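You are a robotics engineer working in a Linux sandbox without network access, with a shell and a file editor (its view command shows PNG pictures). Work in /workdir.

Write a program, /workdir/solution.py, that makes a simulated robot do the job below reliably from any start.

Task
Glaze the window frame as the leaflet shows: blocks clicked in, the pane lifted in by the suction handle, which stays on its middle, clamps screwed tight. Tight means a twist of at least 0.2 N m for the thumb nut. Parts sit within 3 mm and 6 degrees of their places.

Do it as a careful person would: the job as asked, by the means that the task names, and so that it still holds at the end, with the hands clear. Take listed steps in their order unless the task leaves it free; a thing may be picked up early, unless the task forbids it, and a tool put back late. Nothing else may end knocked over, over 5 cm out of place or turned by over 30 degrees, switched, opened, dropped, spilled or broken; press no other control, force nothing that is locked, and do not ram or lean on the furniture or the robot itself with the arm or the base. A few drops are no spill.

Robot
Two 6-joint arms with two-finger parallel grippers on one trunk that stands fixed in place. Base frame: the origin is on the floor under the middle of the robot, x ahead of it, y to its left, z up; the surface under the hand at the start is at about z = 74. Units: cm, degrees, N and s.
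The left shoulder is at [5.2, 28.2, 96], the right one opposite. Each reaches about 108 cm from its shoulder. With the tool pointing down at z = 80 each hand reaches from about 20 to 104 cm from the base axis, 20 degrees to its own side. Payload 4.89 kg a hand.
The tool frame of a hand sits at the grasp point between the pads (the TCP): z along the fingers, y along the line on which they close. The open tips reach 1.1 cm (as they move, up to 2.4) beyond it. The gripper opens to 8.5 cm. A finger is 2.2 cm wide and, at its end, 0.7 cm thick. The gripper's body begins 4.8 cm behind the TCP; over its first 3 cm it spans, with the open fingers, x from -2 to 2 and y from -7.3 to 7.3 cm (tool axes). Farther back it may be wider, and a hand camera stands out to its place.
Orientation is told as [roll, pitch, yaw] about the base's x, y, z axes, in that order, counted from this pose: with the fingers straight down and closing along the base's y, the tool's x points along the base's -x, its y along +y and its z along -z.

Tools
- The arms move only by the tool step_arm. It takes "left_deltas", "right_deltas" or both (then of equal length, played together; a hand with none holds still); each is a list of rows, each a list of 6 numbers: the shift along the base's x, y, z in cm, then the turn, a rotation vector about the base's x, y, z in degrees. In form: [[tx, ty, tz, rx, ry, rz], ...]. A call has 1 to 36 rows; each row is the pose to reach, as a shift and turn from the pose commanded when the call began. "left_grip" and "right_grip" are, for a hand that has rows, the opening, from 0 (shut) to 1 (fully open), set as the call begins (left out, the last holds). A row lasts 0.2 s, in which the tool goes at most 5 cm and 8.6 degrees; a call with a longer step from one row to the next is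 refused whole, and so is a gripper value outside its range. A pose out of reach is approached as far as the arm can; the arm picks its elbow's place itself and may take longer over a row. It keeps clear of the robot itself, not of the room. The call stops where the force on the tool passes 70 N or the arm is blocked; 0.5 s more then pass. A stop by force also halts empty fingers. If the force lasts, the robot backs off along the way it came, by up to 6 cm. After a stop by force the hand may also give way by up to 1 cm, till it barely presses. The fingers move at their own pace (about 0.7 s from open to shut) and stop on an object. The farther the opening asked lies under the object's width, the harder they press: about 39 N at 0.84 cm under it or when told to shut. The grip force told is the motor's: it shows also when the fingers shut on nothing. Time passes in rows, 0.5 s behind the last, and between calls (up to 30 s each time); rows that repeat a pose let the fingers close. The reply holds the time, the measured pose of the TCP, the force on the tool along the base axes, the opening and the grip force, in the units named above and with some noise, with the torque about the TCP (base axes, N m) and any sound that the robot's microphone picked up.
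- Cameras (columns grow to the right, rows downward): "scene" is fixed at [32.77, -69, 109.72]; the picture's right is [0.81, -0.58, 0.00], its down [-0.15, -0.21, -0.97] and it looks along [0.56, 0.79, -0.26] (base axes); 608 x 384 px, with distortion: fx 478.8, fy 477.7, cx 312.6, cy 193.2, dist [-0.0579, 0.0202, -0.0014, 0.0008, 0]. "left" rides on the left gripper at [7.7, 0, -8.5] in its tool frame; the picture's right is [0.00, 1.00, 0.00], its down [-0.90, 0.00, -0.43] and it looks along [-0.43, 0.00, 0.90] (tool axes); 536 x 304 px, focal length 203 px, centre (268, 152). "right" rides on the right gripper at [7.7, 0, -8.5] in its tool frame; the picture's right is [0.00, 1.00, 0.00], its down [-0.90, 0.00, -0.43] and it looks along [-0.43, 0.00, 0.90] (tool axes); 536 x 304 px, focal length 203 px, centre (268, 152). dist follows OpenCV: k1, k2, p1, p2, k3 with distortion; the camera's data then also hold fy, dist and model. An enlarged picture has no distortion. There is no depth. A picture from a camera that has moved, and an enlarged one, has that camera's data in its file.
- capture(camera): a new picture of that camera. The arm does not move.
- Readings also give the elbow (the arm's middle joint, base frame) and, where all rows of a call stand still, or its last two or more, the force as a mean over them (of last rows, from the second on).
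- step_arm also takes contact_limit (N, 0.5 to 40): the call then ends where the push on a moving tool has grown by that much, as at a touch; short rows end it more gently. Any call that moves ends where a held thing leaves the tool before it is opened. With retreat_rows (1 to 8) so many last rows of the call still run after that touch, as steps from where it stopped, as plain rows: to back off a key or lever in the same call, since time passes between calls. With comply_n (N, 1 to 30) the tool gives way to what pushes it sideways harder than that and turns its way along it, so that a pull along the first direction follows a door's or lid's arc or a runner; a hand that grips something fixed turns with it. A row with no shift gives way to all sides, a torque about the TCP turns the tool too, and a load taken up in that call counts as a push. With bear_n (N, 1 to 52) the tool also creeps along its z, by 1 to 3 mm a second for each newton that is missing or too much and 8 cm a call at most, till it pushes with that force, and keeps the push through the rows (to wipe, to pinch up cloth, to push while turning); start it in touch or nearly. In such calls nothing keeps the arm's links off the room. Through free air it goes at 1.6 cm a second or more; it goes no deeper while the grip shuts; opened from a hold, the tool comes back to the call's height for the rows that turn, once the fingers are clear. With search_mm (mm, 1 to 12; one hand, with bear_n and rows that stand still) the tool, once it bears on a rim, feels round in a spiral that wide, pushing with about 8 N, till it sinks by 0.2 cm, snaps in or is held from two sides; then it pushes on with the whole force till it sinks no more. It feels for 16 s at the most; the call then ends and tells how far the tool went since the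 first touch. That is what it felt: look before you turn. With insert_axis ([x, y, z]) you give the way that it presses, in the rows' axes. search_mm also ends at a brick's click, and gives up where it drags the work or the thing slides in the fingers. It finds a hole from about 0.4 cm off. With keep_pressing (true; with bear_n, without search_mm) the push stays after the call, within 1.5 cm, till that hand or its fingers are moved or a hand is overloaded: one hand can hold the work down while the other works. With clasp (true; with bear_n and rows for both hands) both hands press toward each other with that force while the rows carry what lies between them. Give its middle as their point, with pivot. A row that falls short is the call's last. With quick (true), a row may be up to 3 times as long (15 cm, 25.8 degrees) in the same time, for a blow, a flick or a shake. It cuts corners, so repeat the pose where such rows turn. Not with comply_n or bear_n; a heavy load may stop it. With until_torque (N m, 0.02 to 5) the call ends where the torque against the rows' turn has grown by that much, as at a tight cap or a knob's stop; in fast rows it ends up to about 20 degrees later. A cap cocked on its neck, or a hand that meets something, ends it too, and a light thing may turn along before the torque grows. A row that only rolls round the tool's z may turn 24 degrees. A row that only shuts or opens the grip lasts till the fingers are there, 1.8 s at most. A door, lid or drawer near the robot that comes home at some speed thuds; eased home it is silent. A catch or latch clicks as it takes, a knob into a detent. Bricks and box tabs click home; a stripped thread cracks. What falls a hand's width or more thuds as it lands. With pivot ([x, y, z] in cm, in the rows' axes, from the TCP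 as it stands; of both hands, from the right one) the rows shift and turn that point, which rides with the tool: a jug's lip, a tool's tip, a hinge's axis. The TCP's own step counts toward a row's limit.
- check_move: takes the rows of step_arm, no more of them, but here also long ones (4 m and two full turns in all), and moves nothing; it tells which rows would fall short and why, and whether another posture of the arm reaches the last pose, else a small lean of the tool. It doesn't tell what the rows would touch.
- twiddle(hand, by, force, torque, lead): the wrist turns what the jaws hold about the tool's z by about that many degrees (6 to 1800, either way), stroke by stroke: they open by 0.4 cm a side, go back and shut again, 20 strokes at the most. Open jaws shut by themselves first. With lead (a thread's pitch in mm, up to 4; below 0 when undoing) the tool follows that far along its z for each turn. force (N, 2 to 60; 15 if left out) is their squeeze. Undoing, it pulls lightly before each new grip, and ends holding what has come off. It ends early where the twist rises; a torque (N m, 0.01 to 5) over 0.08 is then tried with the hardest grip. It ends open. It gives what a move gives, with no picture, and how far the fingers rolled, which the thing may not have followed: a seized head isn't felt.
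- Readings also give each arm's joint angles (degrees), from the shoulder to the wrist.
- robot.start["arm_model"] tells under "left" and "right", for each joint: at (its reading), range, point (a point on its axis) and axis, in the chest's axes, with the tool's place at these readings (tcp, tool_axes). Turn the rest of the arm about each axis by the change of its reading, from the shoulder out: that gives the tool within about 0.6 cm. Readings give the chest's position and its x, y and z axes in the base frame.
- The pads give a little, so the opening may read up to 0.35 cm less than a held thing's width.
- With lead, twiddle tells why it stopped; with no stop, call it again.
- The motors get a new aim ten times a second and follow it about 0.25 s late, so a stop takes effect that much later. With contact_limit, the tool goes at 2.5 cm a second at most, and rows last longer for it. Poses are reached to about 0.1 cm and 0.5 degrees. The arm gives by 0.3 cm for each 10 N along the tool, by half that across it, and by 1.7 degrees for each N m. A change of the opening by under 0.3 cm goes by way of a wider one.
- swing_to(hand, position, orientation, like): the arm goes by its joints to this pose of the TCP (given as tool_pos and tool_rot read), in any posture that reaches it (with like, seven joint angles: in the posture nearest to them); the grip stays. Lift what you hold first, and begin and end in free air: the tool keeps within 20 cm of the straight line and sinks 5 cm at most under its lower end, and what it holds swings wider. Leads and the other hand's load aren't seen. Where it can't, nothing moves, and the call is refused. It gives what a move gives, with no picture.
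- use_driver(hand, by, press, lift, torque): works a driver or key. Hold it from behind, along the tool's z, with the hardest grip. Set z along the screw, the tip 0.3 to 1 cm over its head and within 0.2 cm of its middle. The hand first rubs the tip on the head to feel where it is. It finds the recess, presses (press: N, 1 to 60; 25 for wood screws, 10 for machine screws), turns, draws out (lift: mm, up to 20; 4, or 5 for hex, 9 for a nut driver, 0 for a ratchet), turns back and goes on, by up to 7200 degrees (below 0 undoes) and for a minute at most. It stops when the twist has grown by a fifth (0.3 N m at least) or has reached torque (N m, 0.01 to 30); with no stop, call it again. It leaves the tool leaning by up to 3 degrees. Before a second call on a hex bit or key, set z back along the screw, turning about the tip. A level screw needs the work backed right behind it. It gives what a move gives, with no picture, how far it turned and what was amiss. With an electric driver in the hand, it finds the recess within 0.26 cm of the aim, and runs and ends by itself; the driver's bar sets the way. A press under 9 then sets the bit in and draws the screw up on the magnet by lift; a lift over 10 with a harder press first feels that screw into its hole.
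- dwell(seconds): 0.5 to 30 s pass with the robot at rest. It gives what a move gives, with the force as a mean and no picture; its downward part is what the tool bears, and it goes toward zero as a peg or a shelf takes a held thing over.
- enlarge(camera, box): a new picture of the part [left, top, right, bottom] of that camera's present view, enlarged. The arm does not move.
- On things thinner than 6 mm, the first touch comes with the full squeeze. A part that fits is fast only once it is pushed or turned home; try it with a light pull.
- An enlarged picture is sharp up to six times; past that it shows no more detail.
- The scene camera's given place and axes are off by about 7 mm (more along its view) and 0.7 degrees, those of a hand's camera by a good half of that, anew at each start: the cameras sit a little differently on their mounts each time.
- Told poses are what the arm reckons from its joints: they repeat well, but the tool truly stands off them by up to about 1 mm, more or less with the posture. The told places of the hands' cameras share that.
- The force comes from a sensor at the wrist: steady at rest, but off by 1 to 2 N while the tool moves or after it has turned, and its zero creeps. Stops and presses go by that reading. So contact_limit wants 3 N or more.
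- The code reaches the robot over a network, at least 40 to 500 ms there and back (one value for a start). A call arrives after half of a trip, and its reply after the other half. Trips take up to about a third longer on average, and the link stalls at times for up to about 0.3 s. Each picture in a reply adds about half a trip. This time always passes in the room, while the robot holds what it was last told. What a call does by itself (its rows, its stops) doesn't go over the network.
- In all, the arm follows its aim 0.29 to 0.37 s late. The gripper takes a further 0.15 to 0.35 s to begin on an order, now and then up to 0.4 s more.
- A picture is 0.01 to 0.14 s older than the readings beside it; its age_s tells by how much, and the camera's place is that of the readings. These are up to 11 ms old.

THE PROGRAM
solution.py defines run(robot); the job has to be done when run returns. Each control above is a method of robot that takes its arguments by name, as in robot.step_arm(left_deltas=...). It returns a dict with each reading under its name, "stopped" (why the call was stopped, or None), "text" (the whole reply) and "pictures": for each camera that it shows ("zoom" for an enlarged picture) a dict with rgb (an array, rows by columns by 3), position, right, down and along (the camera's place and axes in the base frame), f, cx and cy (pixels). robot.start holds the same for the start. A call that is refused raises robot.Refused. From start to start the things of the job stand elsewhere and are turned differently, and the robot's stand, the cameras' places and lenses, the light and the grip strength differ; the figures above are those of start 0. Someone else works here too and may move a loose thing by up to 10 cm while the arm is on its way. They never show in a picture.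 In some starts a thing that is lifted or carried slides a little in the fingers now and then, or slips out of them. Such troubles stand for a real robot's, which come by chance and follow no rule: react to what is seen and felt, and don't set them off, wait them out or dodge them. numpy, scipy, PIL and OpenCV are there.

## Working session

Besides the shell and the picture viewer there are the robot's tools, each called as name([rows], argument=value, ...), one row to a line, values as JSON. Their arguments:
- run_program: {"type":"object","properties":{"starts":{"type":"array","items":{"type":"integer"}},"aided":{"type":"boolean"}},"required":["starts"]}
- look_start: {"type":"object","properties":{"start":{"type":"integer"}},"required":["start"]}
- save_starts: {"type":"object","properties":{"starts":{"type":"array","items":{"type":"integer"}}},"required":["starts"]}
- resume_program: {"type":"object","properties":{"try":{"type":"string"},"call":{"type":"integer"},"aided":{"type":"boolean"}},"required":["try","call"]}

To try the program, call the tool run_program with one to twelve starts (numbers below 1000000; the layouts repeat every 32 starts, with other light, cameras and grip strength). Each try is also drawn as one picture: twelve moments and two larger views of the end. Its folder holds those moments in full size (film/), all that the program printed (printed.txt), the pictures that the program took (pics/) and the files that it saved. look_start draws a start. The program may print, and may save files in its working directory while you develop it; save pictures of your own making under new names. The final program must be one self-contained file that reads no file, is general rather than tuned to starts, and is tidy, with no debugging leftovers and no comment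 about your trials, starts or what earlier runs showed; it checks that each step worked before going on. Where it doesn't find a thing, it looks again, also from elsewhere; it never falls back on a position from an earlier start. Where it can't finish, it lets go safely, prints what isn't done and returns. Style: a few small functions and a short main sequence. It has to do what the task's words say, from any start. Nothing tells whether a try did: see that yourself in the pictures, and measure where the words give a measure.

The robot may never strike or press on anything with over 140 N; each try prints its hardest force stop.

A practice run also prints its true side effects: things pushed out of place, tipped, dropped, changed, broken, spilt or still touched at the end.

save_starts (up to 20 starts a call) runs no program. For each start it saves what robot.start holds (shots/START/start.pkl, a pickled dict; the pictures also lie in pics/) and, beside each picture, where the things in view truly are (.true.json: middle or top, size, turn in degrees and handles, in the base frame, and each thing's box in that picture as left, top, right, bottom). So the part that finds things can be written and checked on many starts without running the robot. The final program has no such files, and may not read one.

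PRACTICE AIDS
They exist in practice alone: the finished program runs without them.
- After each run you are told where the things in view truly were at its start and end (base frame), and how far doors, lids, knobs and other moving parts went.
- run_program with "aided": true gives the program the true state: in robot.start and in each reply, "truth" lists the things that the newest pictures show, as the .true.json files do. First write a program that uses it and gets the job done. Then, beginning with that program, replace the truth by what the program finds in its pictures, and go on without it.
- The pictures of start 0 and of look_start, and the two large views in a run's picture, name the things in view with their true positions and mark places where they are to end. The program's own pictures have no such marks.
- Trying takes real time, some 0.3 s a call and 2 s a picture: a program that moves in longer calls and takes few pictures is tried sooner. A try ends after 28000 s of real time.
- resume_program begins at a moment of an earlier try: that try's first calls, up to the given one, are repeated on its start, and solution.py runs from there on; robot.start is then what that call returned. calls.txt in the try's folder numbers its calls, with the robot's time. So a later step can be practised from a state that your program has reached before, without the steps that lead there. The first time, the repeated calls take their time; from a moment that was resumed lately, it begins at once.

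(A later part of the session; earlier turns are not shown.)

resume_program(try="025_start105", call=536, aided=true)

```text
start 105: the program ran to its end; ended at 1222 s after 44 calls; force stops 0; side effects: none; picture: runs/027_start105/film.png
truly, at the start (base frame, cm): black-edged pane middle [84.5, 31.3, 78.7], turned -90.0 degrees; suction handle middle [65.5, 27.8, 76.9], turned -30.0 degrees; glass clamp middle [84.1, -22.8, 74.6], turned -38.0 degrees; glass clamp middle [85.6, -31.6, 74.6], turned 111.0 degrees; glass clamp middle [100.9, -36.5, 74.6], turned 0.0 degrees; glass clamp middle [80.9, -41.2, 74.6], turned 24.0 degrees; setting block middle [73.0, -20.9, 74.8], turned 139.0 degrees; thumb nut middle [66.0, -35.8, 74.8], turned 123.0 degrees; setting block middle [66.5, -25.3, 74.8], turned -40.0 degrees; thumb nut middle [94.6, -18.0, 74.8], turned 127.0 degrees; setting block middle [77.8, -22.8, 74.8], turned 73.0 degrees; thumb nut middle [71.3, -51.5, 74.8], turned -155.0 degrees; setting block middle [79.8, -35.0, 74.8], turned 90.0 degrees; thumb nut middle [65.7, -18.2, 74.8], turned 77.0 degrees
truly, at the end (base frame, cm): black-edged pane middle [80.5, 0.4, 78.9], turned -90.0 degrees; suction handle middle [80.5, 1.0, 81.7], turned 90.0 degrees; glass clamp middle [72.1, 5.6, 79.7], turned -90.0 degrees; glass clamp middle [88.9, 5.6, 79.7], turned 90.0 degrees; glass clamp middle [72.1, -4.9, 79.7], turned -90.0 degrees; glass clamp middle [89.0, -3.0, 79.7], turned 90.0 degrees; setting block middle [74.8, 5.6, 77.9], turned 90.0 degrees; thumb nut middle [90.2, -3.0, 81.1], turned -168.0 degrees; setting block middle [86.2, 5.6, 77.9], turned -90.0 degrees; thumb nut middle [70.8, -5.0, 81.1], turned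 -71.0 degrees; setting block middle [74.8, -5.0, 77.9], turned 90.0 degrees; thumb nut middle [70.8, 5.6, 81.1], turned 32.0 degrees; setting block middle [86.2, -3.0, 77.9], turned 90.0 degrees; thumb nut middle [90.2, 5.6, 81.1], turned 96.0 degrees; leaflet middle [111.6, -0.5, 87.3], turned -98.0 degrees
loosened -44.0 zero -0.01
-41:0.04 -37:0.04 -33:0.06 -29:0.07 -25:0.1 -22:0.13 -18:0.16 -15:0.19 -12:0.26 -9:0.31 -6:0.36 -3:0.44 -1:0.42 0:0.33 0:0.35 0:0.25 0:0.23 0:0.12 zero 0.06
```

resume_program(try="025_start138", call=587, aided=true)

```text
start 138: the program ran to its end; ended at 1346 s after 40 calls; force stops 0; side effects: none; picture: runs/028_start138/film.png
truly, at the start (base frame, cm): black-edged pane middle [84.5, 31.3, 78.7], turned -90.0 degrees; suction handle middle [62.5, 14.9, 76.6], turned 19.0 degrees; glass clamp middle [93.7, -19.0, 74.6], turned 54.0 degrees; glass clamp middle [82.5, -33.7, 74.6], turned 157.0 degrees; glass clamp middle [103.1, -34.7, 74.6], turned 162.0 degrees; glass clamp middle [89.6, -48.4, 74.6], turned -180.0 degrees; setting block middle [76.9, -19.7, 74.8], turned -84.0 degrees; thumb nut middle [81.0, -43.7, 74.8], turned 88.0 degrees; setting block middle [82.4, -22.0, 74.8], turned -45.0 degrees; thumb nut middle [69.7, -26.7, 74.8], turned 128.0 degrees; setting block middle [62.7, -31.1, 74.8], turned -67.0 degrees; thumb nut middle [63.4, -4.6, 74.8], turned 136.0 degrees; setting block middle [77.0, -30.8, 74.8], turned 90.0 degrees; thumb nut middle [62.6, -15.8, 74.8], turned 1.0 degrees
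truly, at the end (base frame, cm): black-edged pane middle [80.5, 0.3, 78.9], turned -90.0 degrees; suction handle middle [80.5, 0.9, 81.7], turned 90.0 degrees; glass clamp middle [72.2, -4.9, 79.7], turned -90.0 degrees; glass clamp middle [88.9, 5.5, 79.7], turned 90.0 degrees; glass clamp middle [72.2, 5.6, 79.7], turned -90.0 degrees; glass clamp middle [88.8, -3.1, 79.7], turned 90.0 degrees; setting block middle [74.8, 5.6, 77.9], turned -90.0 degrees; thumb nut middle [70.8, -5.0, 81.1], turned -83.0 degrees; setting block middle [74.8, -5.0, 77.9], turned -90.0 degrees; thumb nut middle [70.8, 5.6, 81.1], turned -71.0 degrees; setting block middle [86.2, 5.6, 77.9], turned -90.0 degrees; thumb nut middle [90.2, 5.6, 81.1], turned 167.0 degrees; setting block middle [86.2, -3.0, 77.9], turned 90.0 degrees; thumb nut middle [90.2, -3.0, 81.1], turned 40.0 degrees; leaflet middle [109.8, 7.8, 87.3], turned -95.0 degrees
loosened -50.0 zero 0.0
-46:0.03 -42:0.03 -38:0.05 -34:0.05 -30:0.07 -26:0.11 -22:0.11 -18:0.17 -14:0.2 -10:0.24 -6:0.3 -3:0.32 0:0.4 4:0.42 7:0.49 10:0.57 zero 0.03
```

```bash
cd /workdir && wc -l src/* && cat src/a_geometry.py src/b_seeing.py
```

```text
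  202 src/a_geometry.py
  292 src/b_seeing.py
  138 src/c_moving.py
  193 src/d_bench.py
  110 src/e_planning.py
  254 src/f_handling.py
 1189 total
"""Glaze the window frame: setting blocks, pane with its suction handle, clamps, thumb nuts.

Lengths are in cm, angles in degrees; poses are 4 x 4 matrices. A hand's pose has its origin at
the TCP, z toward the wrist, y along the closing line and x away from the hand's camera.
"""
from collections import namedtuple
from contextlib import suppress
from dataclasses import dataclass, replace
from functools import cache
from itertools import chain, pairwise, product
from random import random, shuffle

import cv2
import numpy as np
from numpy.linalg import inv, norm
from scipy.ndimage import gaussian_filter1d, maximum_filter1d, minimum_filter1d
from scipy.optimize import least_squares
from scipy.signal import fftconvolve
from scipy.spatial.transform import Rotation


class Stuck(Exception):
    """The job cannot go on."""


class Retry(Exception):
    """A step did not work and is to be begun anew."""


# ---------------------------------------------------------------- geometry

def pose(at=(0, 0, 0), yaw=0, pitch=0, roll=0):
    T = np.eye(4)
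    T[:3, :3] = Rotation.from_euler("xyz", [roll, pitch, yaw], degrees=True).as_matrix()
    T[:3, 3] = at
    return T


def nudge(T, shift, turn=(0, 0, 0)):
    """T shifted, and turned about its own origin, both in the outer axes."""
    out = T.copy()
    out[:3, :3] = cv2.Rodrigues(np.radians(np.asarray(turn, float)))[0] @ T[:3, :3]
    out[:3, 3] += shift
    return out


def raised(T, height):
    return nudge(T, (0, 0, height))


def at(T):
    return T[:3, 3]


def angles(T):
    """Yaw, pitch and roll."""
    return np.degrees(np.arctan2((T[1, 0], -T[2, 0], T[2, 1]), (T[0, 0], norm(T[2, 1:3]), T[2, 2])))


def tilt(T):
    return np.degrees(np.arccos(np.clip(T[2, 2], -1, 1)))


def change(A, B):
    """The shift and the rotation vector that take A to B."""
    turn = Rotation.from_matrix(B[:3, :3] @ A[:3, :3].T).as_rotvec(degrees=True)
    return np.r_[at(B) - at(A), turn]


def placed(T, points):
    return np.asarray(points, float) @ T[:3, :3].T + at(T)


def wrap(angle, period=360):
    return (angle + period / 2) % period - period / 2


def unit(v):
    return v / (norm(v, axis=-1, keepdims=True) + 1e-12)


def grid(xs, ys, zs):
    return np.array(list(product(xs, ys, zs)), float)


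def turned(*profile):
    """The corners of a solid of revolution with these (radius, z) pairs."""
    a = np.radians(np.arange(0, 360, 12))
    return np.vstack([np.c_[r * np.cos(a), r * np.sin(a), np.full(len(a), z)] for r, z in profile])


def bevelled(*levels):
    """The corners of a box with these (half x, half y, bevel, z) sections."""
    return np.vstack([grid((-x, x), (-y, y), [z])
                      for a, b, c, z in levels for x, y in ((a - c, b), (a, b - c))])


def extruded(half, *profile):
    return np.vstack([grid([x], (-half, half), [z]) for x, z in profile])


def filled(corners):
    """Points on the lines between a solid's corners."""
    few = corners[::len(corners) // 40 + 1]
    return np.vstack([corners] + [(s * few[:, None] + (1 - s) * few).reshape(-1, 3) for s in (0.2, 0.4)])


def outline(corners, radius, spots):
    """Points and outward normals round a level polygon that is grown by a radius."""
    corners = np.c_[corners, np.zeros(len(corners))]
    ends = np.roll(corners, -1, 0)
    sides = unit(np.cross(ends - corners, (0, 0, 1)))
    rows = []
    for a, b, n, after in zip(corners, ends, sides, np.roll(sides, -1, 0)):
        rows += [(a + (b - a) * s, n) for s in spots]
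        rows += [(b, unit(n + (after - n) * s)) for s in (0.2, 0.4, 0.6, 0.8) if radius]
    points, normals = np.transpose(rows, (1, 0, 2))
    return points + radius * normals, normals


# ---------------------------------------------------------------- the kit's shapes

# Shades: colour weights that rise from a thing to its background, and how much a fall counts instead.
DARK, LIGHT, GREY = (0.33, 0.33, 0.33, -1), (-0.33, -0.33, -0.33, -1), (0.33, 0.33, 0.33, 1)
BLUE, RED = (0.7, 0.3, -1, -1), (-1, 0.6, 0.4, -1)

NOMINAL_TABLE = 74  # its true height is felt

# The frame's origin lies on its gasket; its bands run round the corners of the pane.
PANE_CORNERS = [(5.5, -5.46), (5.5, 9), (-5.5, 9), (-5.5, -8.4)]
MITRES = np.array([(1, -0.77), (1, 1), (-1, 1), (-1, -1.3)])
FRAME_BANDS = [(6.5, 1.3), (2.1, 0.4), (-1.2, 0.6)]  # radius, brightness
PANE_BANDS = [(2, 0.15), (-0.6, 0.7)]
TABLE, BOARD, POCKET, STAND, RIM, STUD_TOP = -3.8, -3.0, -0.7, 1.1, 1.3, 3.4  # heights
NUT_START, NUT_SEAT, THREAD_PITCH = 3.1, 2.5, 0.1
FLOORS = np.array([NUT_START, RIM, 0, BOARD, TABLE])  # what a loose part may lie on
POCKETS = [pose((x, y, POCKET)) for x, y in ((5.7, 5.6), (5.7, -3), (-5.7, 5.6), (-5.7, -5))]
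STUDS = [pose((np.sign(x) * 9.7, y, 0), 180 * (x < 0)) for x, y, _ in map(at, POCKETS)]
PANE_MIDDLE = pose((0, 1, 0), 90)
LEAFLET_HALF, LEAFLET_TOP = 21, np.array([14.1, 0, 26.5])


def band(radius, z=0.0):
    if radius > 0:
        return outline(PANE_CORNERS, radius, (0, 1))[0] + (0, 0, z)
    return np.c_[PANE_CORNERS + radius * MITRES, np.full(4, z)]


@dataclass(eq=False)
class Kind:
    """A sort of part. Its origin lies in its foot, on the axis that it is fitted along."""
    name: str
    pieces: list  # convex solids; it is found by the first one's colour, and gripped across its y
    shades: list  # of their outlines
    period: float  # it is the same after this turn about z
    grip: tuple  # where the fingertips hold it for fitting
    entry: float  # how far it sinks into its place
    home: float  # how far over its place it may come to rest
    push: float  # the force that seats it
    lies: tuple = (pose(),)  # the ways it can rest, upright first
    holes: tuple = ()  # outlines and their shades, seen from the side that they lie on

    def __post_init__(self):
        self.corners = np.vstack(self.pieces)
        self.size = np.ptp(self.corners, axis=0)
        self.middle = self.corners.min(0) + self.size / 2
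        self.centre = self.pieces[0].mean(0)  # of its coloured piece
        self.span = 1.5 + 0.6 * self.size.max()  # of a picture that shows it whole


BLOCK = Kind("setting block",
             [bevelled((0.62, 1.02, 0.07, 0), (0.69, 1.09, 0.14, 0.07), (0.69, 1.09, 0.14, 1.45),
                       (0.54, 0.94, 0.05, 1.6))],
             [BLUE], period=180, grip=(0, 0, 0.9), entry=-POCKET, home=0.3, push=12,
             lies=(pose(), pose(pitch=90), pose(roll=90)))
SUNK_BLOCK = replace(BLOCK, pieces=[BLOCK.corners.clip((-9, -9, -POCKET))])  # what shows of it in a pocket
CLAMP = Kind("glass clamp",
             [extruded(1.1, (-1.4, 0), (-1.4, 1.2), (-2.59, 1.2), (-3.78, 0.51), (-3.78, 0)),
              extruded(1.1, (-1.4, 0), (-1.4, 1.2), (1.22, 1.2), (1.22, 0))],
             [RED, None], period=360, grip=(-0.55, 0, 0.45), entry=STUD_TOP - RIM, home=0.28, push=6,
             lies=(pose(), pose(roll=90), pose(roll=-90), pose(roll=180)),
             holes=((turned((0.36, 1.2)), DARK), (turned((0.36, 0)), DARK)))
NUT = Kind("thumb nut",
           [turned((1.31, 0.6), (1.31, 1.5), (1.22, 1.6)), turned((0.8, 0), (0.8, 0.6))],
           [GREY, None], period=1, grip=(0, 0, 0.45), entry=STUD_TOP - NUT_SEAT, home=0.75, push=5,
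           lies=(pose(), pose(pitch=90), pose(pitch=180)),
           holes=((turned((0.32, 1.6)), DARK), (turned((0.32, 0)), DARK)))
HANDLE = Kind("suction handle",
              [bevelled((1.7, 0.9, 0.25, 1), (1.7, 0.9, 0.25, 4.9), (1.45, 0.65, 0.15, 5.2)),
               turned((1.8, 0.7), (1.8, 1), (1.5, 1.3)), turned((2.5, 0), (2.5, 0.2), (1.8, 0.7))],
              [RED, RED, GREY], period=180, grip=(0, 0, 2.1), entry=0, home=0.5, push=8,
              lies=(pose(), pose(roll=108)))
SLAB = placed(inv(PANE_MIDDLE), np.vstack([band(2), band(2, -0.4)]))
WINDOW = placed(inv(PANE_MIDDLE), band(-0.6))
GLASS = Kind("bare pane", [SLAB], [DARK], period=360, grip=(), entry=0, home=0, push=0,
             holes=((WINDOW, LIGHT),))
PANE = Kind("pane", HANDLE.pieces + [WINDOW, SLAB], HANDLE.shades + [LIGHT, None],
            period=360, grip=HANDLE.grip, entry=0.4, home=0.2, push=8)


# ---------------------------------------------------------------- seeing

Matches = namedtuple("Matches", "points normals targets count clarity")
SNUG = (0.2, 0.2, 0, 0, 0, 4)  # the leeway of a part in its place


class View:
    """A hand camera's picture; mount corrects the camera's told pose."""

    def __init__(self, picture, mount):
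        self.rgb = picture["rgb"].astype(np.float32)
        self.f, self.centre = picture["f"], np.array([picture["cx"], picture["cy"]]) - 0.5
        axes = np.c_[picture["right"], picture["down"], picture["along"]]
        self.told = pose(picture["position"])
        self.told[:3, :3] = Rotation.from_matrix(axes).as_matrix()
        self.camera = self.told @ mount
        self.clear = np.ones(self.rgb.shape[:2], np.uint8)  # 0 where something is in the way

    def project(self, points):
        p = (points - at(self.camera)) @ self.camera[:3, :3]
        return p[..., :2] / np.maximum(p[..., 2:], 0.1) * self.f + self.centre

    def scale(self, points):
        """Pixels to the cm at these points."""
        return self.f / np.maximum((points - at(self.camera)) @ self.camera[:3, 2], 1)

    def onto(self, pixel, z):
        """The point at that height which a pixel shows."""
        ray = self.camera[:3, :3] @ np.r_[(pixel - self.centre) / self.f, 1]
        return at(self.camera) + ray * (z - self.camera[2, 3]) / min(ray[2], -0.01)

    def shows(self, pixels, margin=3):
        inside = np.clip(pixels, margin, np.subtract(self.clear.shape[::-1], margin + 1))
        return np.all(inside == pixels, -1) & (self.clear[tuple(np.int32(inside).T[::-1])].T > 0)

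    def hide(self, corners):
        """Leave a convex thing out of account."""
        pixels = self.project(corners)
        cv2.fillConvexPoly(self.clear, np.int32(pixels[hull(pixels)] * 16), 0, shift=4)

    def colours(self, pixels):
        return cv2.remap(self.rgb, pixels.astype(np.float32), None, cv2.INTER_LINEAR,
                         borderMode=cv2.BORDER_REPLICATE)


def wall_edges(view, T, contour, inward_z, outward_z, sign):
    """The dark-to-light edge of an upright wall, whose height hangs on the side it is seen from."""
    points, normals = contour
    eye = placed(inv(T), at(view.camera))
    points = np.c_[points[:, :2], np.where(((points - eye) * normals).sum(1) > 0, inward_z, outward_z)]
    along = np.cross((0, 0, 0.01), normals)
    tangents = view.project(placed(T, points + along)) - view.project(placed(T, points))
    return points, sign * unit(tangents)[:, ::-1] * (-1, 1), np.tile(DARK, (len(points), 1))


def frame_edges(view, T):
    walls = [wall_edges(view, T, outline(PANE_CORNERS, 2.12, np.linspace(0.03, 0.97, 14)), 0, 0.88, 1)]
    for pocket in POCKETS:
        corners = at(pocket)[:2] + np.array([(1, -1), (1, 1), (-1, 1), (-1, -1)]) * (0.737, 1.137)
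        walls.append(wall_edges(view, T, outline(corners, 0, np.linspace(0.25, 0.75, 4)), POCKET, 0, -1))
    return map(np.vstack, zip(*walls))


def hull(pixels):
    return cv2.convexHull(pixels.astype(np.float32), returnPoints=False)[:, 0]


def layers(view, kind, T):
    """A part's pieces and visible holes, the farthest first: outline in space and picture, shade."""
    eye = placed(inv(T), at(view.camera))
    pieces = sorted(zip(kind.pieces, kind.shades), key=lambda pair: -norm(pair[0].mean(0) - eye))
    holes = [(rim, shade) for rim, shade in kind.holes if (eye - rim[0])[2] * (rim[0] - kind.middle)[2] > 0]
    for corners, shade in pieces + holes:
        pixels = view.project(placed(T, corners)).astype(np.float32)
        yield corners[hull(pixels)], pixels[hull(pixels)], shade


def part_edges(kind, faint=None):
    """The edge model of a part: its pieces' uncovered outlines; faint is the shade of those that have none."""
    def edges(view, T):
        shapes, rows = list(layers(view, kind, T)), []
        for i, (corners, pixels, shade) in enumerate(shapes):
            shade = shade or faint
            covers = [p for j, (_, p, s) in enumerate(shapes) if j > i or (j < i and s is shade is RED)]
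            sides, spans = np.roll(pixels, -1, 0) - pixels, np.roll(corners, -1, 0) - corners
            way = np.r_[0, np.cumsum(norm(sides, axis=1))] / view.scale(at(T))
            for s in np.interp(np.arange(0.02, way[-1] - 0.02, 0.13), way, range(len(way))):
                k, share = int(s), s % 1
                pixel = (pixels[k] + sides[k] * share).tolist()
                if shade and all(cv2.pointPolygonTest(cover, pixel, True) < -2 for cover in covers):
                    rows.append((corners[k] + spans[k] * share, unit(sides[k])[::-1] * (1, -1), shade))
        return map(np.array, zip(*rows))
    return edges


def match_edges(view, T, model, reach):
    """Seek the model's edges in the picture, up to reach (cm) across them."""
    points, normals, shades = model(view, T)
    pixels = view.project(placed(T, points))
    limit = np.clip(reach * view.scale(placed(T, points)), 2, 60)
    steps = np.arange(-limit.max() - 3, limit.max() + 3, 0.5)
    lines = pixels[:, None] + steps[:, None] * normals[:, None]
    aside = (normals[:, ::-1] * (1, -1))[:, None]
    rgb = np.mean([view.colours(lines + k * aside) for k in (-1.2, 0, 1.2)], 0)
    level = (rgb * shades[:, None, :3]).sum(2)
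    slope = gaussian_filter1d(level, 1.5, order=1)
    contrast = (np.roll(level, -4, 1) - np.roll(level, 4, 1)) / (minimum_filter1d(rgb.mean(2), 9) + 15)
    slope, contrast = (np.maximum(rise, -rise * shades[:, 3:]) for rise in (slope, contrast))
    peaks = (slope >= np.roll(slope, 1, 1)) & (slope > np.roll(slope, -1, 1))
    score = np.where(peaks & (abs(steps) <= limit[:, None]), contrast, 0)
    found = np.flatnonzero((score.max(1) > 0.3) & view.shows(pixels))
    best = score.argmax(1)[found]
    a, b, c = (slope[found, best + k] for k in (-1, 0, 1))
    offset = steps[best] + 0.25 * (a - c) / (a - 2 * b + c)
    targets = pixels[found] + offset[:, None] * normals[found]
    count = max(view.shows(pixels).sum(), len(points) / 3)
    clarity = np.tanh(4 * score.max(1)) @ view.shows(pixels) / count
    return Matches(points[found], normals[found], targets, count, clarity)


def misfit(view, T, matches):
    return ((view.project(placed(T, matches.points)) - matches.targets) * matches.normals).sum(1)


def agreement(view, T, model):
    """The share of the model's edges that the picture bears out."""
    matches = match_edges(view, T, model, 0.15)
    return np.sum(abs(misfit(view, T, matches)) < max(1.0, 0.06 * view.scale(at(T)))) / matches.count


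def fit(view, kind, guess, leeway, axes=np.eye(3), reach=0.5):
    """Refine a part's pose by its edges; leeway is its likely error along and about the axes."""
    def moved(x):
        return nudge(guess, *(x * leeway).reshape(2, 3) @ axes.T)

    def errors(x, matches, soft):
        e = misfit(view, moved(x), matches) / soft
        return np.r_[np.sign(e) * np.sqrt(np.log1p(e * e)), x]

    x, model = np.zeros(6), part_edges(kind)
    while reach > 0.1:
        soft = max(0.7, reach * view.scale(at(guess)) / 4)
        x = least_squares(errors, x, args=(match_edges(view, moved(x), model, reach), soft), max_nfev=12).x
        reach /= 2
    return moved(x), agreement(view, moved(x), model)


def calibrate(views, frame):
    """The frame's pose (its height is known) and the camera's mounting error, from several views."""
    def adopt(x):
        mount = nudge(np.eye(4), x[:3], x[3:6])
        for view in views:
            view.camera = view.told @ mount
        return nudge(frame, (x[6], x[7], 0), (0, 0, x[8])), mount

    x = np.zeros(9)
    for reach in (1.2, 0.8, 0.4, 0.2, 0.1):
        matches = [match_edges(view, adopt(x)[0], frame_edges, reach) for view in views]

        def errors(x):
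            T = adopt(x)[0]
            return np.concatenate([misfit(view, T, m) for view, m in zip(views, matches)] + [0.3 * x])
        x = least_squares(errors, x, loss="cauchy", f_scale=4 * reach, max_nfev=15).x
    return adopt(x)


def find_ring(view, z, bands, taken=(0, 0)):
    """The rough pose of the frame or the pane by its bands, and how well it matches (up to 1)."""
    cell, half = 0.4, 35
    xs, ys = np.arange(40, 125, cell), np.arange(-60, 80, cell)
    points = np.dstack(np.meshgrid(xs, ys, z, indexing="ij"))
    top = view.colours(view.project(points)).mean(2)
    top[~view.shows(view.project(points))] = np.median(top)
    free = np.uint8(norm(points[half:-half, half:-half, :2] - taken[:2], axis=2) > 18)
    found = []
    for yaw in range(-180, 180, 4):
        shape = np.ones((2 * half + 1,) * 2, np.float32)
        for radius, brightness in bands:
            ring = placed(pose(yaw=yaw), band(radius))[:, 1::-1] / cell + half
            cv2.fillPoly(shape, [np.int32(ring * 16)], brightness, shift=4)
        _, score, _, (j, i) = cv2.minMaxLoc(cv2.matchTemplate(top, shape, cv2.TM_CCOEFF_NORMED), free)
        found.append((pose((xs[i + half], ys[j + half], z), yaw), score))
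    return max(found, key=lambda ring: ring[1])


def find_leaflet(view, table):
    """The middle of the leaflet's foot, by its paper being warmer in colour than what is round it."""
    red, green = cv2.blur(view.rgb, (3, 3)).transpose(2, 0, 1)[:2]
    warmth = (red - green) / (green + 40)
    across, up = np.array([0, LEAFLET_HALF, 0]), unit(LEAFLET_TOP)
    rim = [(across * s, up) for s in np.linspace(-0.95, 0.95, 14)]
    rim += [(across * side + LEAFLET_TOP * s, -unit(across) * side)
            for side in (-1, 1) for s in np.linspace(0.05, 0.8, 10)]
    points, inward = np.transpose(rim, (1, 0, 2))
    spots = grid(np.arange(12, 45, 0.7), np.arange(-30, 30, 0.7), [0]) + table
    best = []
    for yaw in np.arange(-30, 31, 2.5):
        inner, outer = (view.project(spots[:, None] + placed(pose(yaw=yaw), points + d * inward))
                        for d in (0.6, -0.9))
        step = np.subtract(*(cv2.remap(warmth, p.astype(np.float32), None, cv2.INTER_LINEAR,
                                       borderMode=cv2.BORDER_REPLICATE) for p in (inner, outer)))
        score = np.clip(step, -0.04, 0.04).mean(1)
        best.append((score.max(), yaw, score.argmax()))
    _, yaw, i = max(best)
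    return pose(spots[i], yaw)


def colour_mask(rgb, kind):
    r, g, b = cv2.blur(rgb, (2, 2)).transpose(2, 0, 1)
    if kind is BLOCK:
        return (b > 1.7 * r + 8) & (b > 1.25 * g)
    if kind is NUT:
        top = np.maximum(np.maximum(r, g), b)
        grey = top < 1.5 * np.minimum(np.minimum(r, g), b) + 8
        return grey & (top < 0.6 * np.percentile(top, 75))
    red = (r > 1.55 * g + 8) & (r > 1.55 * b + 8)
    return red & (g < 1.6 * b + 4 if kind is CLAMP else g > 1.35 * b)


def blobs(view, kind, z):
    """The pixels at which things of this kind's colour and about its size are seen."""
    piece = kind.pieces[0]
    _, _, stats, centres = cv2.connectedComponentsWithStats(colour_mask(view.rgb, kind) * view.clear)
    for (left, top, wide, high, area), centre in zip(stats[1:], centres[1:]):
        if area < 12 or min(left, top, *np.subtract(view.clear.shape, (top + high, left + wide))) == 0:
            continue
        pixels = view.project(piece - kind.centre + view.onto(centre, z))
        expected = cv2.contourArea(pixels[hull(pixels)].astype(np.float32))
        if 0.25 < area / expected < 2.4 and area > 0.35 * wide * high:
            yield centre


def discs(view, middle, half):
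    """The pixels at which round things like a nut's head are seen near a point, the roundest first."""
    cell = 0.1
    xs, ys = (np.arange(-h, h, cell) for h in half)
    pixels = view.project(np.dstack(np.meshgrid(xs, ys, 0, indexing="ij")) + middle)
    rgb = cv2.blur(view.colours(pixels), (3, 3))
    slope = np.tensordot((1, 1j), np.gradient(np.log(rgb.mean(2) + 15)), 1) * view.shows(pixels)
    slope = slope ** 2 / (abs(slope) ** 2 + 0.001)  # alike for a lighter and a darker background
    spokes = np.add.outer(np.arange(-16, 17), np.arange(-16, 17) * 1j) * cell

    def ring_mean(image, radius, weights=1):
        ring = abs(abs(spokes) - radius) < cell
        return fftconvolve(image, ring * weights / ring.sum(), "same").real

    score = np.max([ring_mean(slope, r, np.exp(-2j * np.angle(spokes))) for r in (1.2, 1.3, 1.4)], 0)
    brass = rgb[..., 1] > np.maximum(0.65 * rgb[..., 0], 1.6 * rgb[..., 2])
    score *= ring_mean(colour_mask(rgb, NUT) | brass, 1)
    peaks = (score > 0.52) & (score == cv2.dilate(score, np.ones((21, 21))))
    SPY['disc'] = np.sort(score[peaks])[::-1]  # DEV
    return pixels[peaks][np.argsort(-score[peaks])]


def likeness(view, kind, T, mask, reach):
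    """How well the picture and its colour mask bear out all of a part near this pose, from 0 to 2."""
    face = np.zeros_like(view.clear)
    for _, pixels, shade in layers(view, kind, T):
        cv2.fillConvexPoly(face, np.int32(pixels), int(shade is kind.shades[0]))
    return cv2.mean(mask, face * view.clear)[0] + match_edges(view, T, part_edges(kind, GREY), reach).clarity


def resting(kind, point, floor, attitude):
    """The part in this attitude on the floor, with its coloured piece over or under the point."""
    x, y, _ = point - placed(attitude, kind.centre)
    return nudge(attitude, (x, y, floor - placed(attitude, kind.corners)[:, 2].min()))


def guesses(view, kind, spots, mask):
    """For each (point, floor, doubt) and each way of lying there: the likeliest pose, and its doubt."""
    for (point, floor, doubt), lie in product(spots, kind.lies):
        yaws = range(0, kind.period if abs(lie[2, 2]) > 0.9 else 360, 12)
        poses = [resting(kind, point, floor, pose(yaw=yaw) @ lie) for yaw in yaws]
        yield max(poses, key=lambda T: likeness(view, kind, T, mask, 0.25)), doubt + 0.1 * (tilt(lie) > 1)


def identify(view, kind, spots, hints):
    """The pose of the part that shows at a hinted pose or one of the spots; None if it is no such part."""
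    mask, best, found = np.uint8(colour_mask(view.rgb, kind)), 2, None
    SPY["odds"] = 0, 0  # DEV
    for guess, doubt in chain([(T, 0) for T in hints], guesses(view, kind, spots, mask)):
        for height, slope, askew in ((0, 0, 0), (0.3, 5, 0.2)):
            T, share = fit(view, kind, guess, (0.5, 0.5, height, slope, slope, 15), reach=kind.size.max() / 5)
            odds = share + likeness(view, kind, T, mask, 0.08) - doubt - askew
            if odds > SPY["odds"][1]: SPY["odds"] = share, odds  # DEV
            if odds > best:
                best, found = odds, T
    trace("identify", kind.name, *SPY["odds"], *([] if found is None else [at(found), angles(found)]))  # DEV
    if found is not None: trace_truth("ident", kind, found)  # DEV
    return found


# ---------------------------------------------------------------- moving
```

```bash
cd /workdir && cat src/c_moving.py src/d_bench.py
```

```text
MAX_STRETCH = 81.0  # from the shoulder to the wrist, the elbow a little bent
CAMERA = (-7.7, 0, 8.5)  # in the hand
BALL = turned(*[(np.cos(a), np.sin(a)) for a in np.radians(np.arange(-80, 81, 20))])


def tip_reach(opening):
    """How far the fingertips stand beyond the TCP."""
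    return np.sqrt(32.66 - (opening / 2 - 0.6) ** 2) - 3.295


def finger_sections(opening, side):
    """Cross-sections of a finger, from its tip up."""
    inner, back = opening / 2, np.arange(0, 9.1, 0.75)
    outer = np.interp(back, (0, 1.2, 3, 5.1, 9), (inner + 0.75, inner + 0.9, inner + 1.6, inner + 3.4, 7))
    half = np.interp(back, (0, 3, 5, 9), (1.1, 1.2, 1.6, 2.5))
    return [grid(np.linspace(-x, x, 5), (side * inner, side * y), [z - tip_reach(opening)])
            for x, y, z in zip(half, outer, back)]


@cache
def gripper_points(opening):
    """Points all over the gripper and its camera."""
    balls = ((-8.2, 9.6, 2.5), (4.2, 9.6, 2.3), (0, 11, 4.5), (0, 18, 5.5), (0, 24, 6.5))
    return np.vstack(finger_sections(opening, 1) + finger_sections(opening, -1)
                     + [BALL * radius + (x, 0, z) for x, z, radius in balls])


class Hand:
    def __init__(self, robot, side):
        self.robot, self.side = robot, side
        self.sign = 1 if side == "left" else -1
        self.shoulder = np.add(robot.start["chest position"], robot.start["arm_model"][side]["point"][0])
        self.parking = pose(self.shoulder + (46, 8 * self.sign, 6))
        self.mount = np.eye(4)  # the camera's true pose in its told one
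        self.bias = np.zeros(3)  # what makes this arm's readings agree with the other's
        self.part = self.held = None  # what it holds, and that part's pose in the hand
        self.sounds = ""
        self.note(robot.start)
        self.first_pose = self.aim = self.pose  # the aim is the pose last commanded

    def note(self, reply):
        self.pose = pose(reply[self.side + "_tool_pos"] + self.bias, *reply[self.side + "_tool_rot"][::-1])
        self.width, self.twist = reply[self.side + "_width"], reply[self.side + "_ft_torque"][2]
        if self.width < 0.5 or "left the tool" in str(reply.get("stopped")):
            self.part = None
        self.sounds += str(reply.get("heard", ""))
        trace_reply(self, reply)  # DEV
        return reply.get("stopped")

    def step(self, poses, opening=None, **options):
        """Play these poses as rows; gives the reason for a stop, if any."""
        options[self.side + "_deltas"] = [change(self.aim, T).tolist() for T in poses]
        if opening is not None:
            options[self.side + "_grip"] = min(float(opening) / 8.5, 1.0)
        stopped = self.note(self.robot.step_arm(**options))
        trace("  res", change(poses[-1], self.pose)) if not stopped else None  # DEV
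        self.aim = self.pose if stopped or "bear_n" in options else poses[-1]
        return stopped

    def stay(self, rows=1, opening=None, **options):
        return self.step([self.aim] * rows, opening, **options)

    def arm(self, T):
        """At this pose: the arm's stretch, its bearing, the last joint's angle and the wrist's joints."""
        wrist = placed(T, (0, 0, 24.2))
        x, y, _ = wrist - self.shoulder
        bearing = np.arctan2(y, x) + self.sign * np.arcsin(13.4 / max(np.hypot(x, y), 14))
        aside = np.array([-np.sin(bearing), np.cos(bearing), 0])
        across = unit(aside @ T[:3, :2])
        second = wrist - 10 * (across[1] * T[:3, 0] - across[0] * T[:3, 1])
        first = second + 13.4 * self.sign * aside
        roll = np.degrees(np.arctan2(*across))
        return norm(first - self.shoulder), np.degrees(bearing), roll, [second, first]

    def reaches(self, T):
        stretch, _, roll, _ = self.arm(T)
        return stretch < MAX_STRETCH and abs(roll) < 166

    def within_reach(self, T):
        for _ in range(3):
            back = unit((self.shoulder - at(T)) * (1, 1, 0))
            T = nudge(T, back * max(self.arm(T)[0] - MAX_STRETCH - 0.4, 0))
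        return T

    def points(self, T, opening):
        """Points all over the hand and the wrist at this pose."""
        joints = [BALL * 6.5 + joint for joint in self.arm(T)[3]]
        return np.vstack([placed(T, gripper_points(round(opening, 1)))] + joints)

    def unwound(self, T):
        """Place and angles, the yaw counted so that no turn passes the wrist's stop."""
        yaw, pitch, roll = angles(T)
        _, bearing, last_joint, _ = self.arm(T)
        return np.r_[at(T), bearing + last_joint + wrap(yaw - bearing - last_joint), pitch, roll]

    def path(self, start, end, pace, turn=8):
        a, b = self.unwound(start), self.unwound(end)
        count = int(max(norm((b - a)[:3]) / pace, norm((b - a)[3:]) / turn)) + 1
        return [self.within_reach(pose(p[:3], *p[3:])) for p in np.linspace(a, b, count + 1)[1:]]

    def move(self, *stops, pace=4.0, **options):
        """Go through these poses at a pace in cm a row."""
        turn = 17 if options.get("quick") else 8
        path = [T for leg in pairwise((self.aim, *stops)) for T in self.path(*leg, pace, turn)]
        for i in range(0, len(path), 36):
            stopped = self.step(path[i:i + 36], **options)
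            if stopped:
                return stopped
        return None

    def release(self):
        """Let go, and rise clear of what was held."""
        self.part = None
        self.stay(opening=self.width + 1.1)
        self.move(raised(self.pose, 3.5), pace=2)

    def view(self, picture):
        view = View(dict(picture, position=picture["position"] + self.bias), self.mount)
        for side in (-1, 1):
            for pair in pairwise(finger_sections(self.width - 0.3, side)):
                view.hide(placed(self.pose, np.vstack(pair)))
        return view

    def look(self, point=None, span=0):
        """A picture; given a point, enlarged to span so many cm round it."""
        view = View(self.robot.start["pictures"][self.side], self.mount)
        view.camera = self.pose @ inv(self.first_pose) @ view.camera
        whole = np.array(view.rgb.shape[1::-1])
        share = 1 if point is None else max(span * view.scale(point) / whole[1], 1 / 12)
        if share > 0.45:
            return self.view(self.robot.capture(camera=self.side)["pictures"][self.side])
        middle = np.clip(view.project(point), share * whole, (1 - share) * whole)
        box = np.r_[middle - share * whole, middle + share * whole].round().astype(int).tolist()
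        return self.view(self.robot.enlarge(camera=self.side, box=box)["pictures"]["zoom"])


# ---------------------------------------------------------------- the bench

@dataclass(eq=False)
class Part:
    kind: Kind
    pose: np.ndarray
    fitted: bool = False

    @property
    def middle(self):
        return placed(self.pose, self.kind.middle)

    @property
    def face(self):
        return placed(self.pose, self.kind.pieces[0])


class Relief:
    """A height map of the bench."""
    CELL, CORNER = 0.2, np.array([10, -100])

    def __init__(self, floor):
        self.heights = np.full((700, 1000), floor, np.float32)

    def add(self, corners):
        cells = (corners[:, :2] - self.CORNER)[:, ::-1] / self.CELL
        cv2.fillConvexPoly(self.heights, np.int32(cells[hull(cells)] * 16), corners[:, 2].max(), shift=4)

    def under(self, points):
        cells = np.rint((points[..., :2] - self.CORNER) / self.CELL).astype(int)
        return self.heights[tuple(np.clip(cells, 0, np.subtract(self.heights.shape, 1)).T)]

    def gap(self, points):
        return np.min(points[:, 2] - self.under(points))


class Bench:
    """The hands, and what is known of the things on the table."""

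    def __init__(self, robot):
        self.hands = self.left, self.right = Hand(robot, "left"), Hand(robot, "right")
        self.frame = self.stand = self.leaflet = None
        self.parts, self.faults = [], []
        self.stale = False  # whether something went wrong since the last survey
        self.mishaps = 0  # in this step; the more, the more the next try is varied
        self.counts = {BLOCK: 4, HANDLE: 1, PANE: 0, CLAMP: 4, NUT: 4}

    def loose(self, kind):
        return [part for part in self.parts if part.kind is kind and not part.fitted]

    def relief(self, margin, without=()):
        relief = Relief(self.frame[2, 3] + TABLE)
        for share in np.linspace(0, 1, 20):
            strip = grid((LEAFLET_TOP[0] * share - 1, 22), (-LEAFLET_HALF - 1, LEAFLET_HALF + 1),
                         [LEAFLET_TOP[2] * share + 1])
            relief.add(placed(self.leaflet, strip))
        relief.add(placed(self.stand, band(0, -0.4)))
        solids = [grid((-12.8, 12.8), (-16.5, 16.5), [BOARD]), band(6.5, RIM), band(2.1), band(-1.2, BOARD)]
        for solid in solids + [placed(stud, turned((0.4, STUD_TOP))) for stud in STUDS]:
            relief.add(placed(self.frame, solid))
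        fixed = relief.heights.copy()
        pieces = [placed(p.pose, piece) for p in self.parts if p not in without for piece in p.kind.pieces]
        for piece in sorted(pieces, key=lambda corners: corners[:, 2].max()):
            relief.add(piece)
        size = 2 * round(margin / relief.CELL) + 1
        disc = cv2.getStructuringElement(cv2.MORPH_ELLIPSE, (size, size))
        relief.heights = cv2.dilate(np.maximum(relief.heights, fixed), disc)
        return relief

    def travel(self, hand, goal, opening=None):
        """Park the other hand; then go over to the goal, no higher than what is in the way needs."""
        for other in self.hands:
            if other is not hand and goal is not hand.parking:
                self.park(other)
        relief, width = self.relief(1.5, [hand.part]), max(hand.width, opening or 0)
        load = placed(hand.held, filled(hand.part.kind.corners)) if hand.part else np.zeros((1, 3))
        way = [hand.pose] + hand.path(hand.pose, goal, pace=2.5)
        gaps = [relief.gap(np.vstack([hand.points(T, width), placed(T, load)])) for T in way]
        z = maximum_filter1d([T[2, 3] + max(0.9 - gap, 0) for T, gap in zip(way, gaps)], 3 if hand.part else 7)
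        z = np.minimum(np.maximum.accumulate(z), np.maximum.accumulate(z[::-1])[::-1])
        way = [raised(T, height - T[2, 3]) for T, height in zip(way, z)]
        stopped = hand.move(way[0], *way[::1 if hand.part else 2], way[-1], way[-1], goal,
                            pace=3 if hand.part else 6, opening=opening, quick=not hand.part)
        hand.aim = hand.pose  # so that the next move makes up for what this one missed
        if stopped:
            raise Retry(stopped)

    def park(self, hand):
        if norm(at(hand.pose) - at(hand.parking)) > 3:
            self.travel(hand, hand.parking)


def overview(bench):
    """Find the frame, the pane and the leaflet roughly, from high up."""
    bench.right.move(bench.right.parking, quick=True)
    for x, y, pitch in ((68, 18, -20), (62, 0, -15), (62, 35, -15), (75, 15, -25)):
        bench.left.move(pose((x, y, NOMINAL_TABLE + 32), 0, pitch), opening=0, quick=True)
        view = bench.left.look()
        frame, frame_score = find_ring(view, NOMINAL_TABLE - TABLE + RIM / 2, FRAME_BANDS)
        stand, pane_score = find_ring(view, NOMINAL_TABLE - TABLE + STAND, PANE_BANDS, at(frame))
        trace("overview", at(frame), frame_score, at(stand), pane_score)  # DEV
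        if min(frame_score, pane_score) > 0.6:
            bench.frame, bench.stand = raised(frame, -RIM / 2), stand
            bench.leaflet = find_leaflet(view, at(raised(bench.frame, TABLE)))
            bench.parts.append(Part(GLASS, stand @ PANE_MIDDLE))
            return
    raise Stuck("the frame and the pane were not found")


def gauge(bench, hand):
    """Feel the frame's height, then measure the frame and the camera's mount from several sides."""
    rim = pose(placed(bench.frame, (-9.8, 0.3, RIM + tip_reach(0))))
    bench.travel(hand, raised(rim, 2), opening=0)
    if not hand.move(raised(rim, -2), pace=0.2, contact_limit=4):
        raise Retry("the frame was not felt")
    frame, views = raised(bench.frame, hand.pose[2, 3] - rim[2, 3]), []
    for yaw, pitch, spot in ((-90, 0, (0, 0, 11)), (0, 0, (-4, -6, 10)), (0, 0, (2, 6, 16)),
                             (0, -25, (-8, 0, 11)), (90, 0, (0, 0, 11))):
        bench.travel(hand, pose(at(frame), yaw - 20 * hand.sign) @ pose(spot, 0, pitch), opening=8.5)
        views.append(hand.look())
    frame, hand.mount = calibrate(views, frame)
    share = np.mean([agreement(view, frame, frame_edges) for view in views])
    trace("gauge", hand.side, at(frame), angles(frame), change(np.eye(4), hand.mount), share)  # DEV
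    if share < 0.55:
        raise Retry("the frame was not seen clearly")
    if hand is bench.left:
        bench.frame = frame
    else:
        hand.bias = at(bench.frame) - at(frame)
        bench.frame = nudge(bench.frame, 0, change(bench.frame, frame)[3:] / 2)
    return True


def sightings(bench, view, kind, known, middle, half):
    """For each thing in a region that may be a part of this kind, but none of those known: where it may lie."""
    relief = bench.relief(0, [part for part in bench.parts if not part.fitted and part.kind is not GLASS])
    view.hide(placed(bench.leaflet, extruded(LEAFLET_HALF, (0, 0), LEAFLET_TOP[::2])))
    for part in known:
        if part.kind.shades[0] is kind.shades[0]:
            view.hide(part.face)
    pixels = chain(blobs(view, kind, middle[2]), discs(view, middle, half) if kind is NUT else ())
    for pixel in filter(view.shows, pixels):
        spots = []
        for floor in bench.frame[2, 3] + FLOORS:
            point = view.onto(pixel, floor + kind.centre[2])
            ground = relief.under(point + turned((0.3, 0), (1.3, 0))) - floor
            if np.all(abs(point - middle)[:2] < half) and (min(abs(ground)) < 0.35 or kind is PANE):
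                spots.append((point, floor, np.mean(0.1 * (ground < -0.35) + 0.3 * (ground > 0.35))))
        if spots:
            yield spots


def inspect(bench, hand, kind, point, part=None):
    """The pose of this part, or of a new one, near the point, from an enlarged picture; or None."""
    view = hand.look(point, kind.span)
    seen = sightings(bench, view, kind, [other for other in bench.parts if other is not part], point, (9, 9))
    spots = min(seen, key=lambda spots: norm(view.project(spots[0][0]) - view.project(point)), default=[])
    pocket = min((bench.frame @ pocket for pocket in POCKETS), key=lambda T: norm(at(T) - point))
    if kind is BLOCK and norm(at(pocket) - point) < 4:
        T, share = fit(view, SUNK_BLOCK, pocket, SNUG)
        trace("pocket", share)  # DEV
        if share > 0.8:
            return T
    return identify(view, kind, spots, [part.pose] if part else [])


def survey(bench, wanted):
    """Find the loose parts anew, from one lookout after another till none is missing."""
    bench.parts = [part for part in bench.parts if part.fitted or part.kind is GLASS]
    left, right = bench.hands
    lookouts = [(right, -12, -25, 0), (right, -12, -25, -32), (left, -12, 20, 0), (left, -2, 0, -10),
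                (left, -2, 28, -25), (right, 6, -6, 0), (right, 2, -12, -30), (right, -2, -36, -20),
                (right, -16, -40, 0), (right, -16, -5, 0)]
    if bench.mishaps > 1:
        shuffle(lookouts)
    for hand, x, y, pitch in lookouts:
        missing = [kind for kind, count in bench.counts.items()
                   if sum(part.kind is kind for part in bench.parts) < count]
        if not missing:
            break
        bench.travel(hand, pose(at(bench.frame) + (x, y, 26), 0, pitch), opening=0)
        view = hand.look()
        for kind in missing:
            for spots in sightings(bench, view, kind, bench.parts, at(bench.frame), (36, 64)):
                T = inspect(bench, hand, kind, spots[0][0])
                if T is not None:
                    bench.parts.append(Part(kind, T))
                    view.hide(bench.parts[-1].face)
    if not bench.loose(wanted):
        raise Stuck(f"no {wanted.name} was found")
    bench.stale = False


# ---------------------------------------------------------------- planning
```

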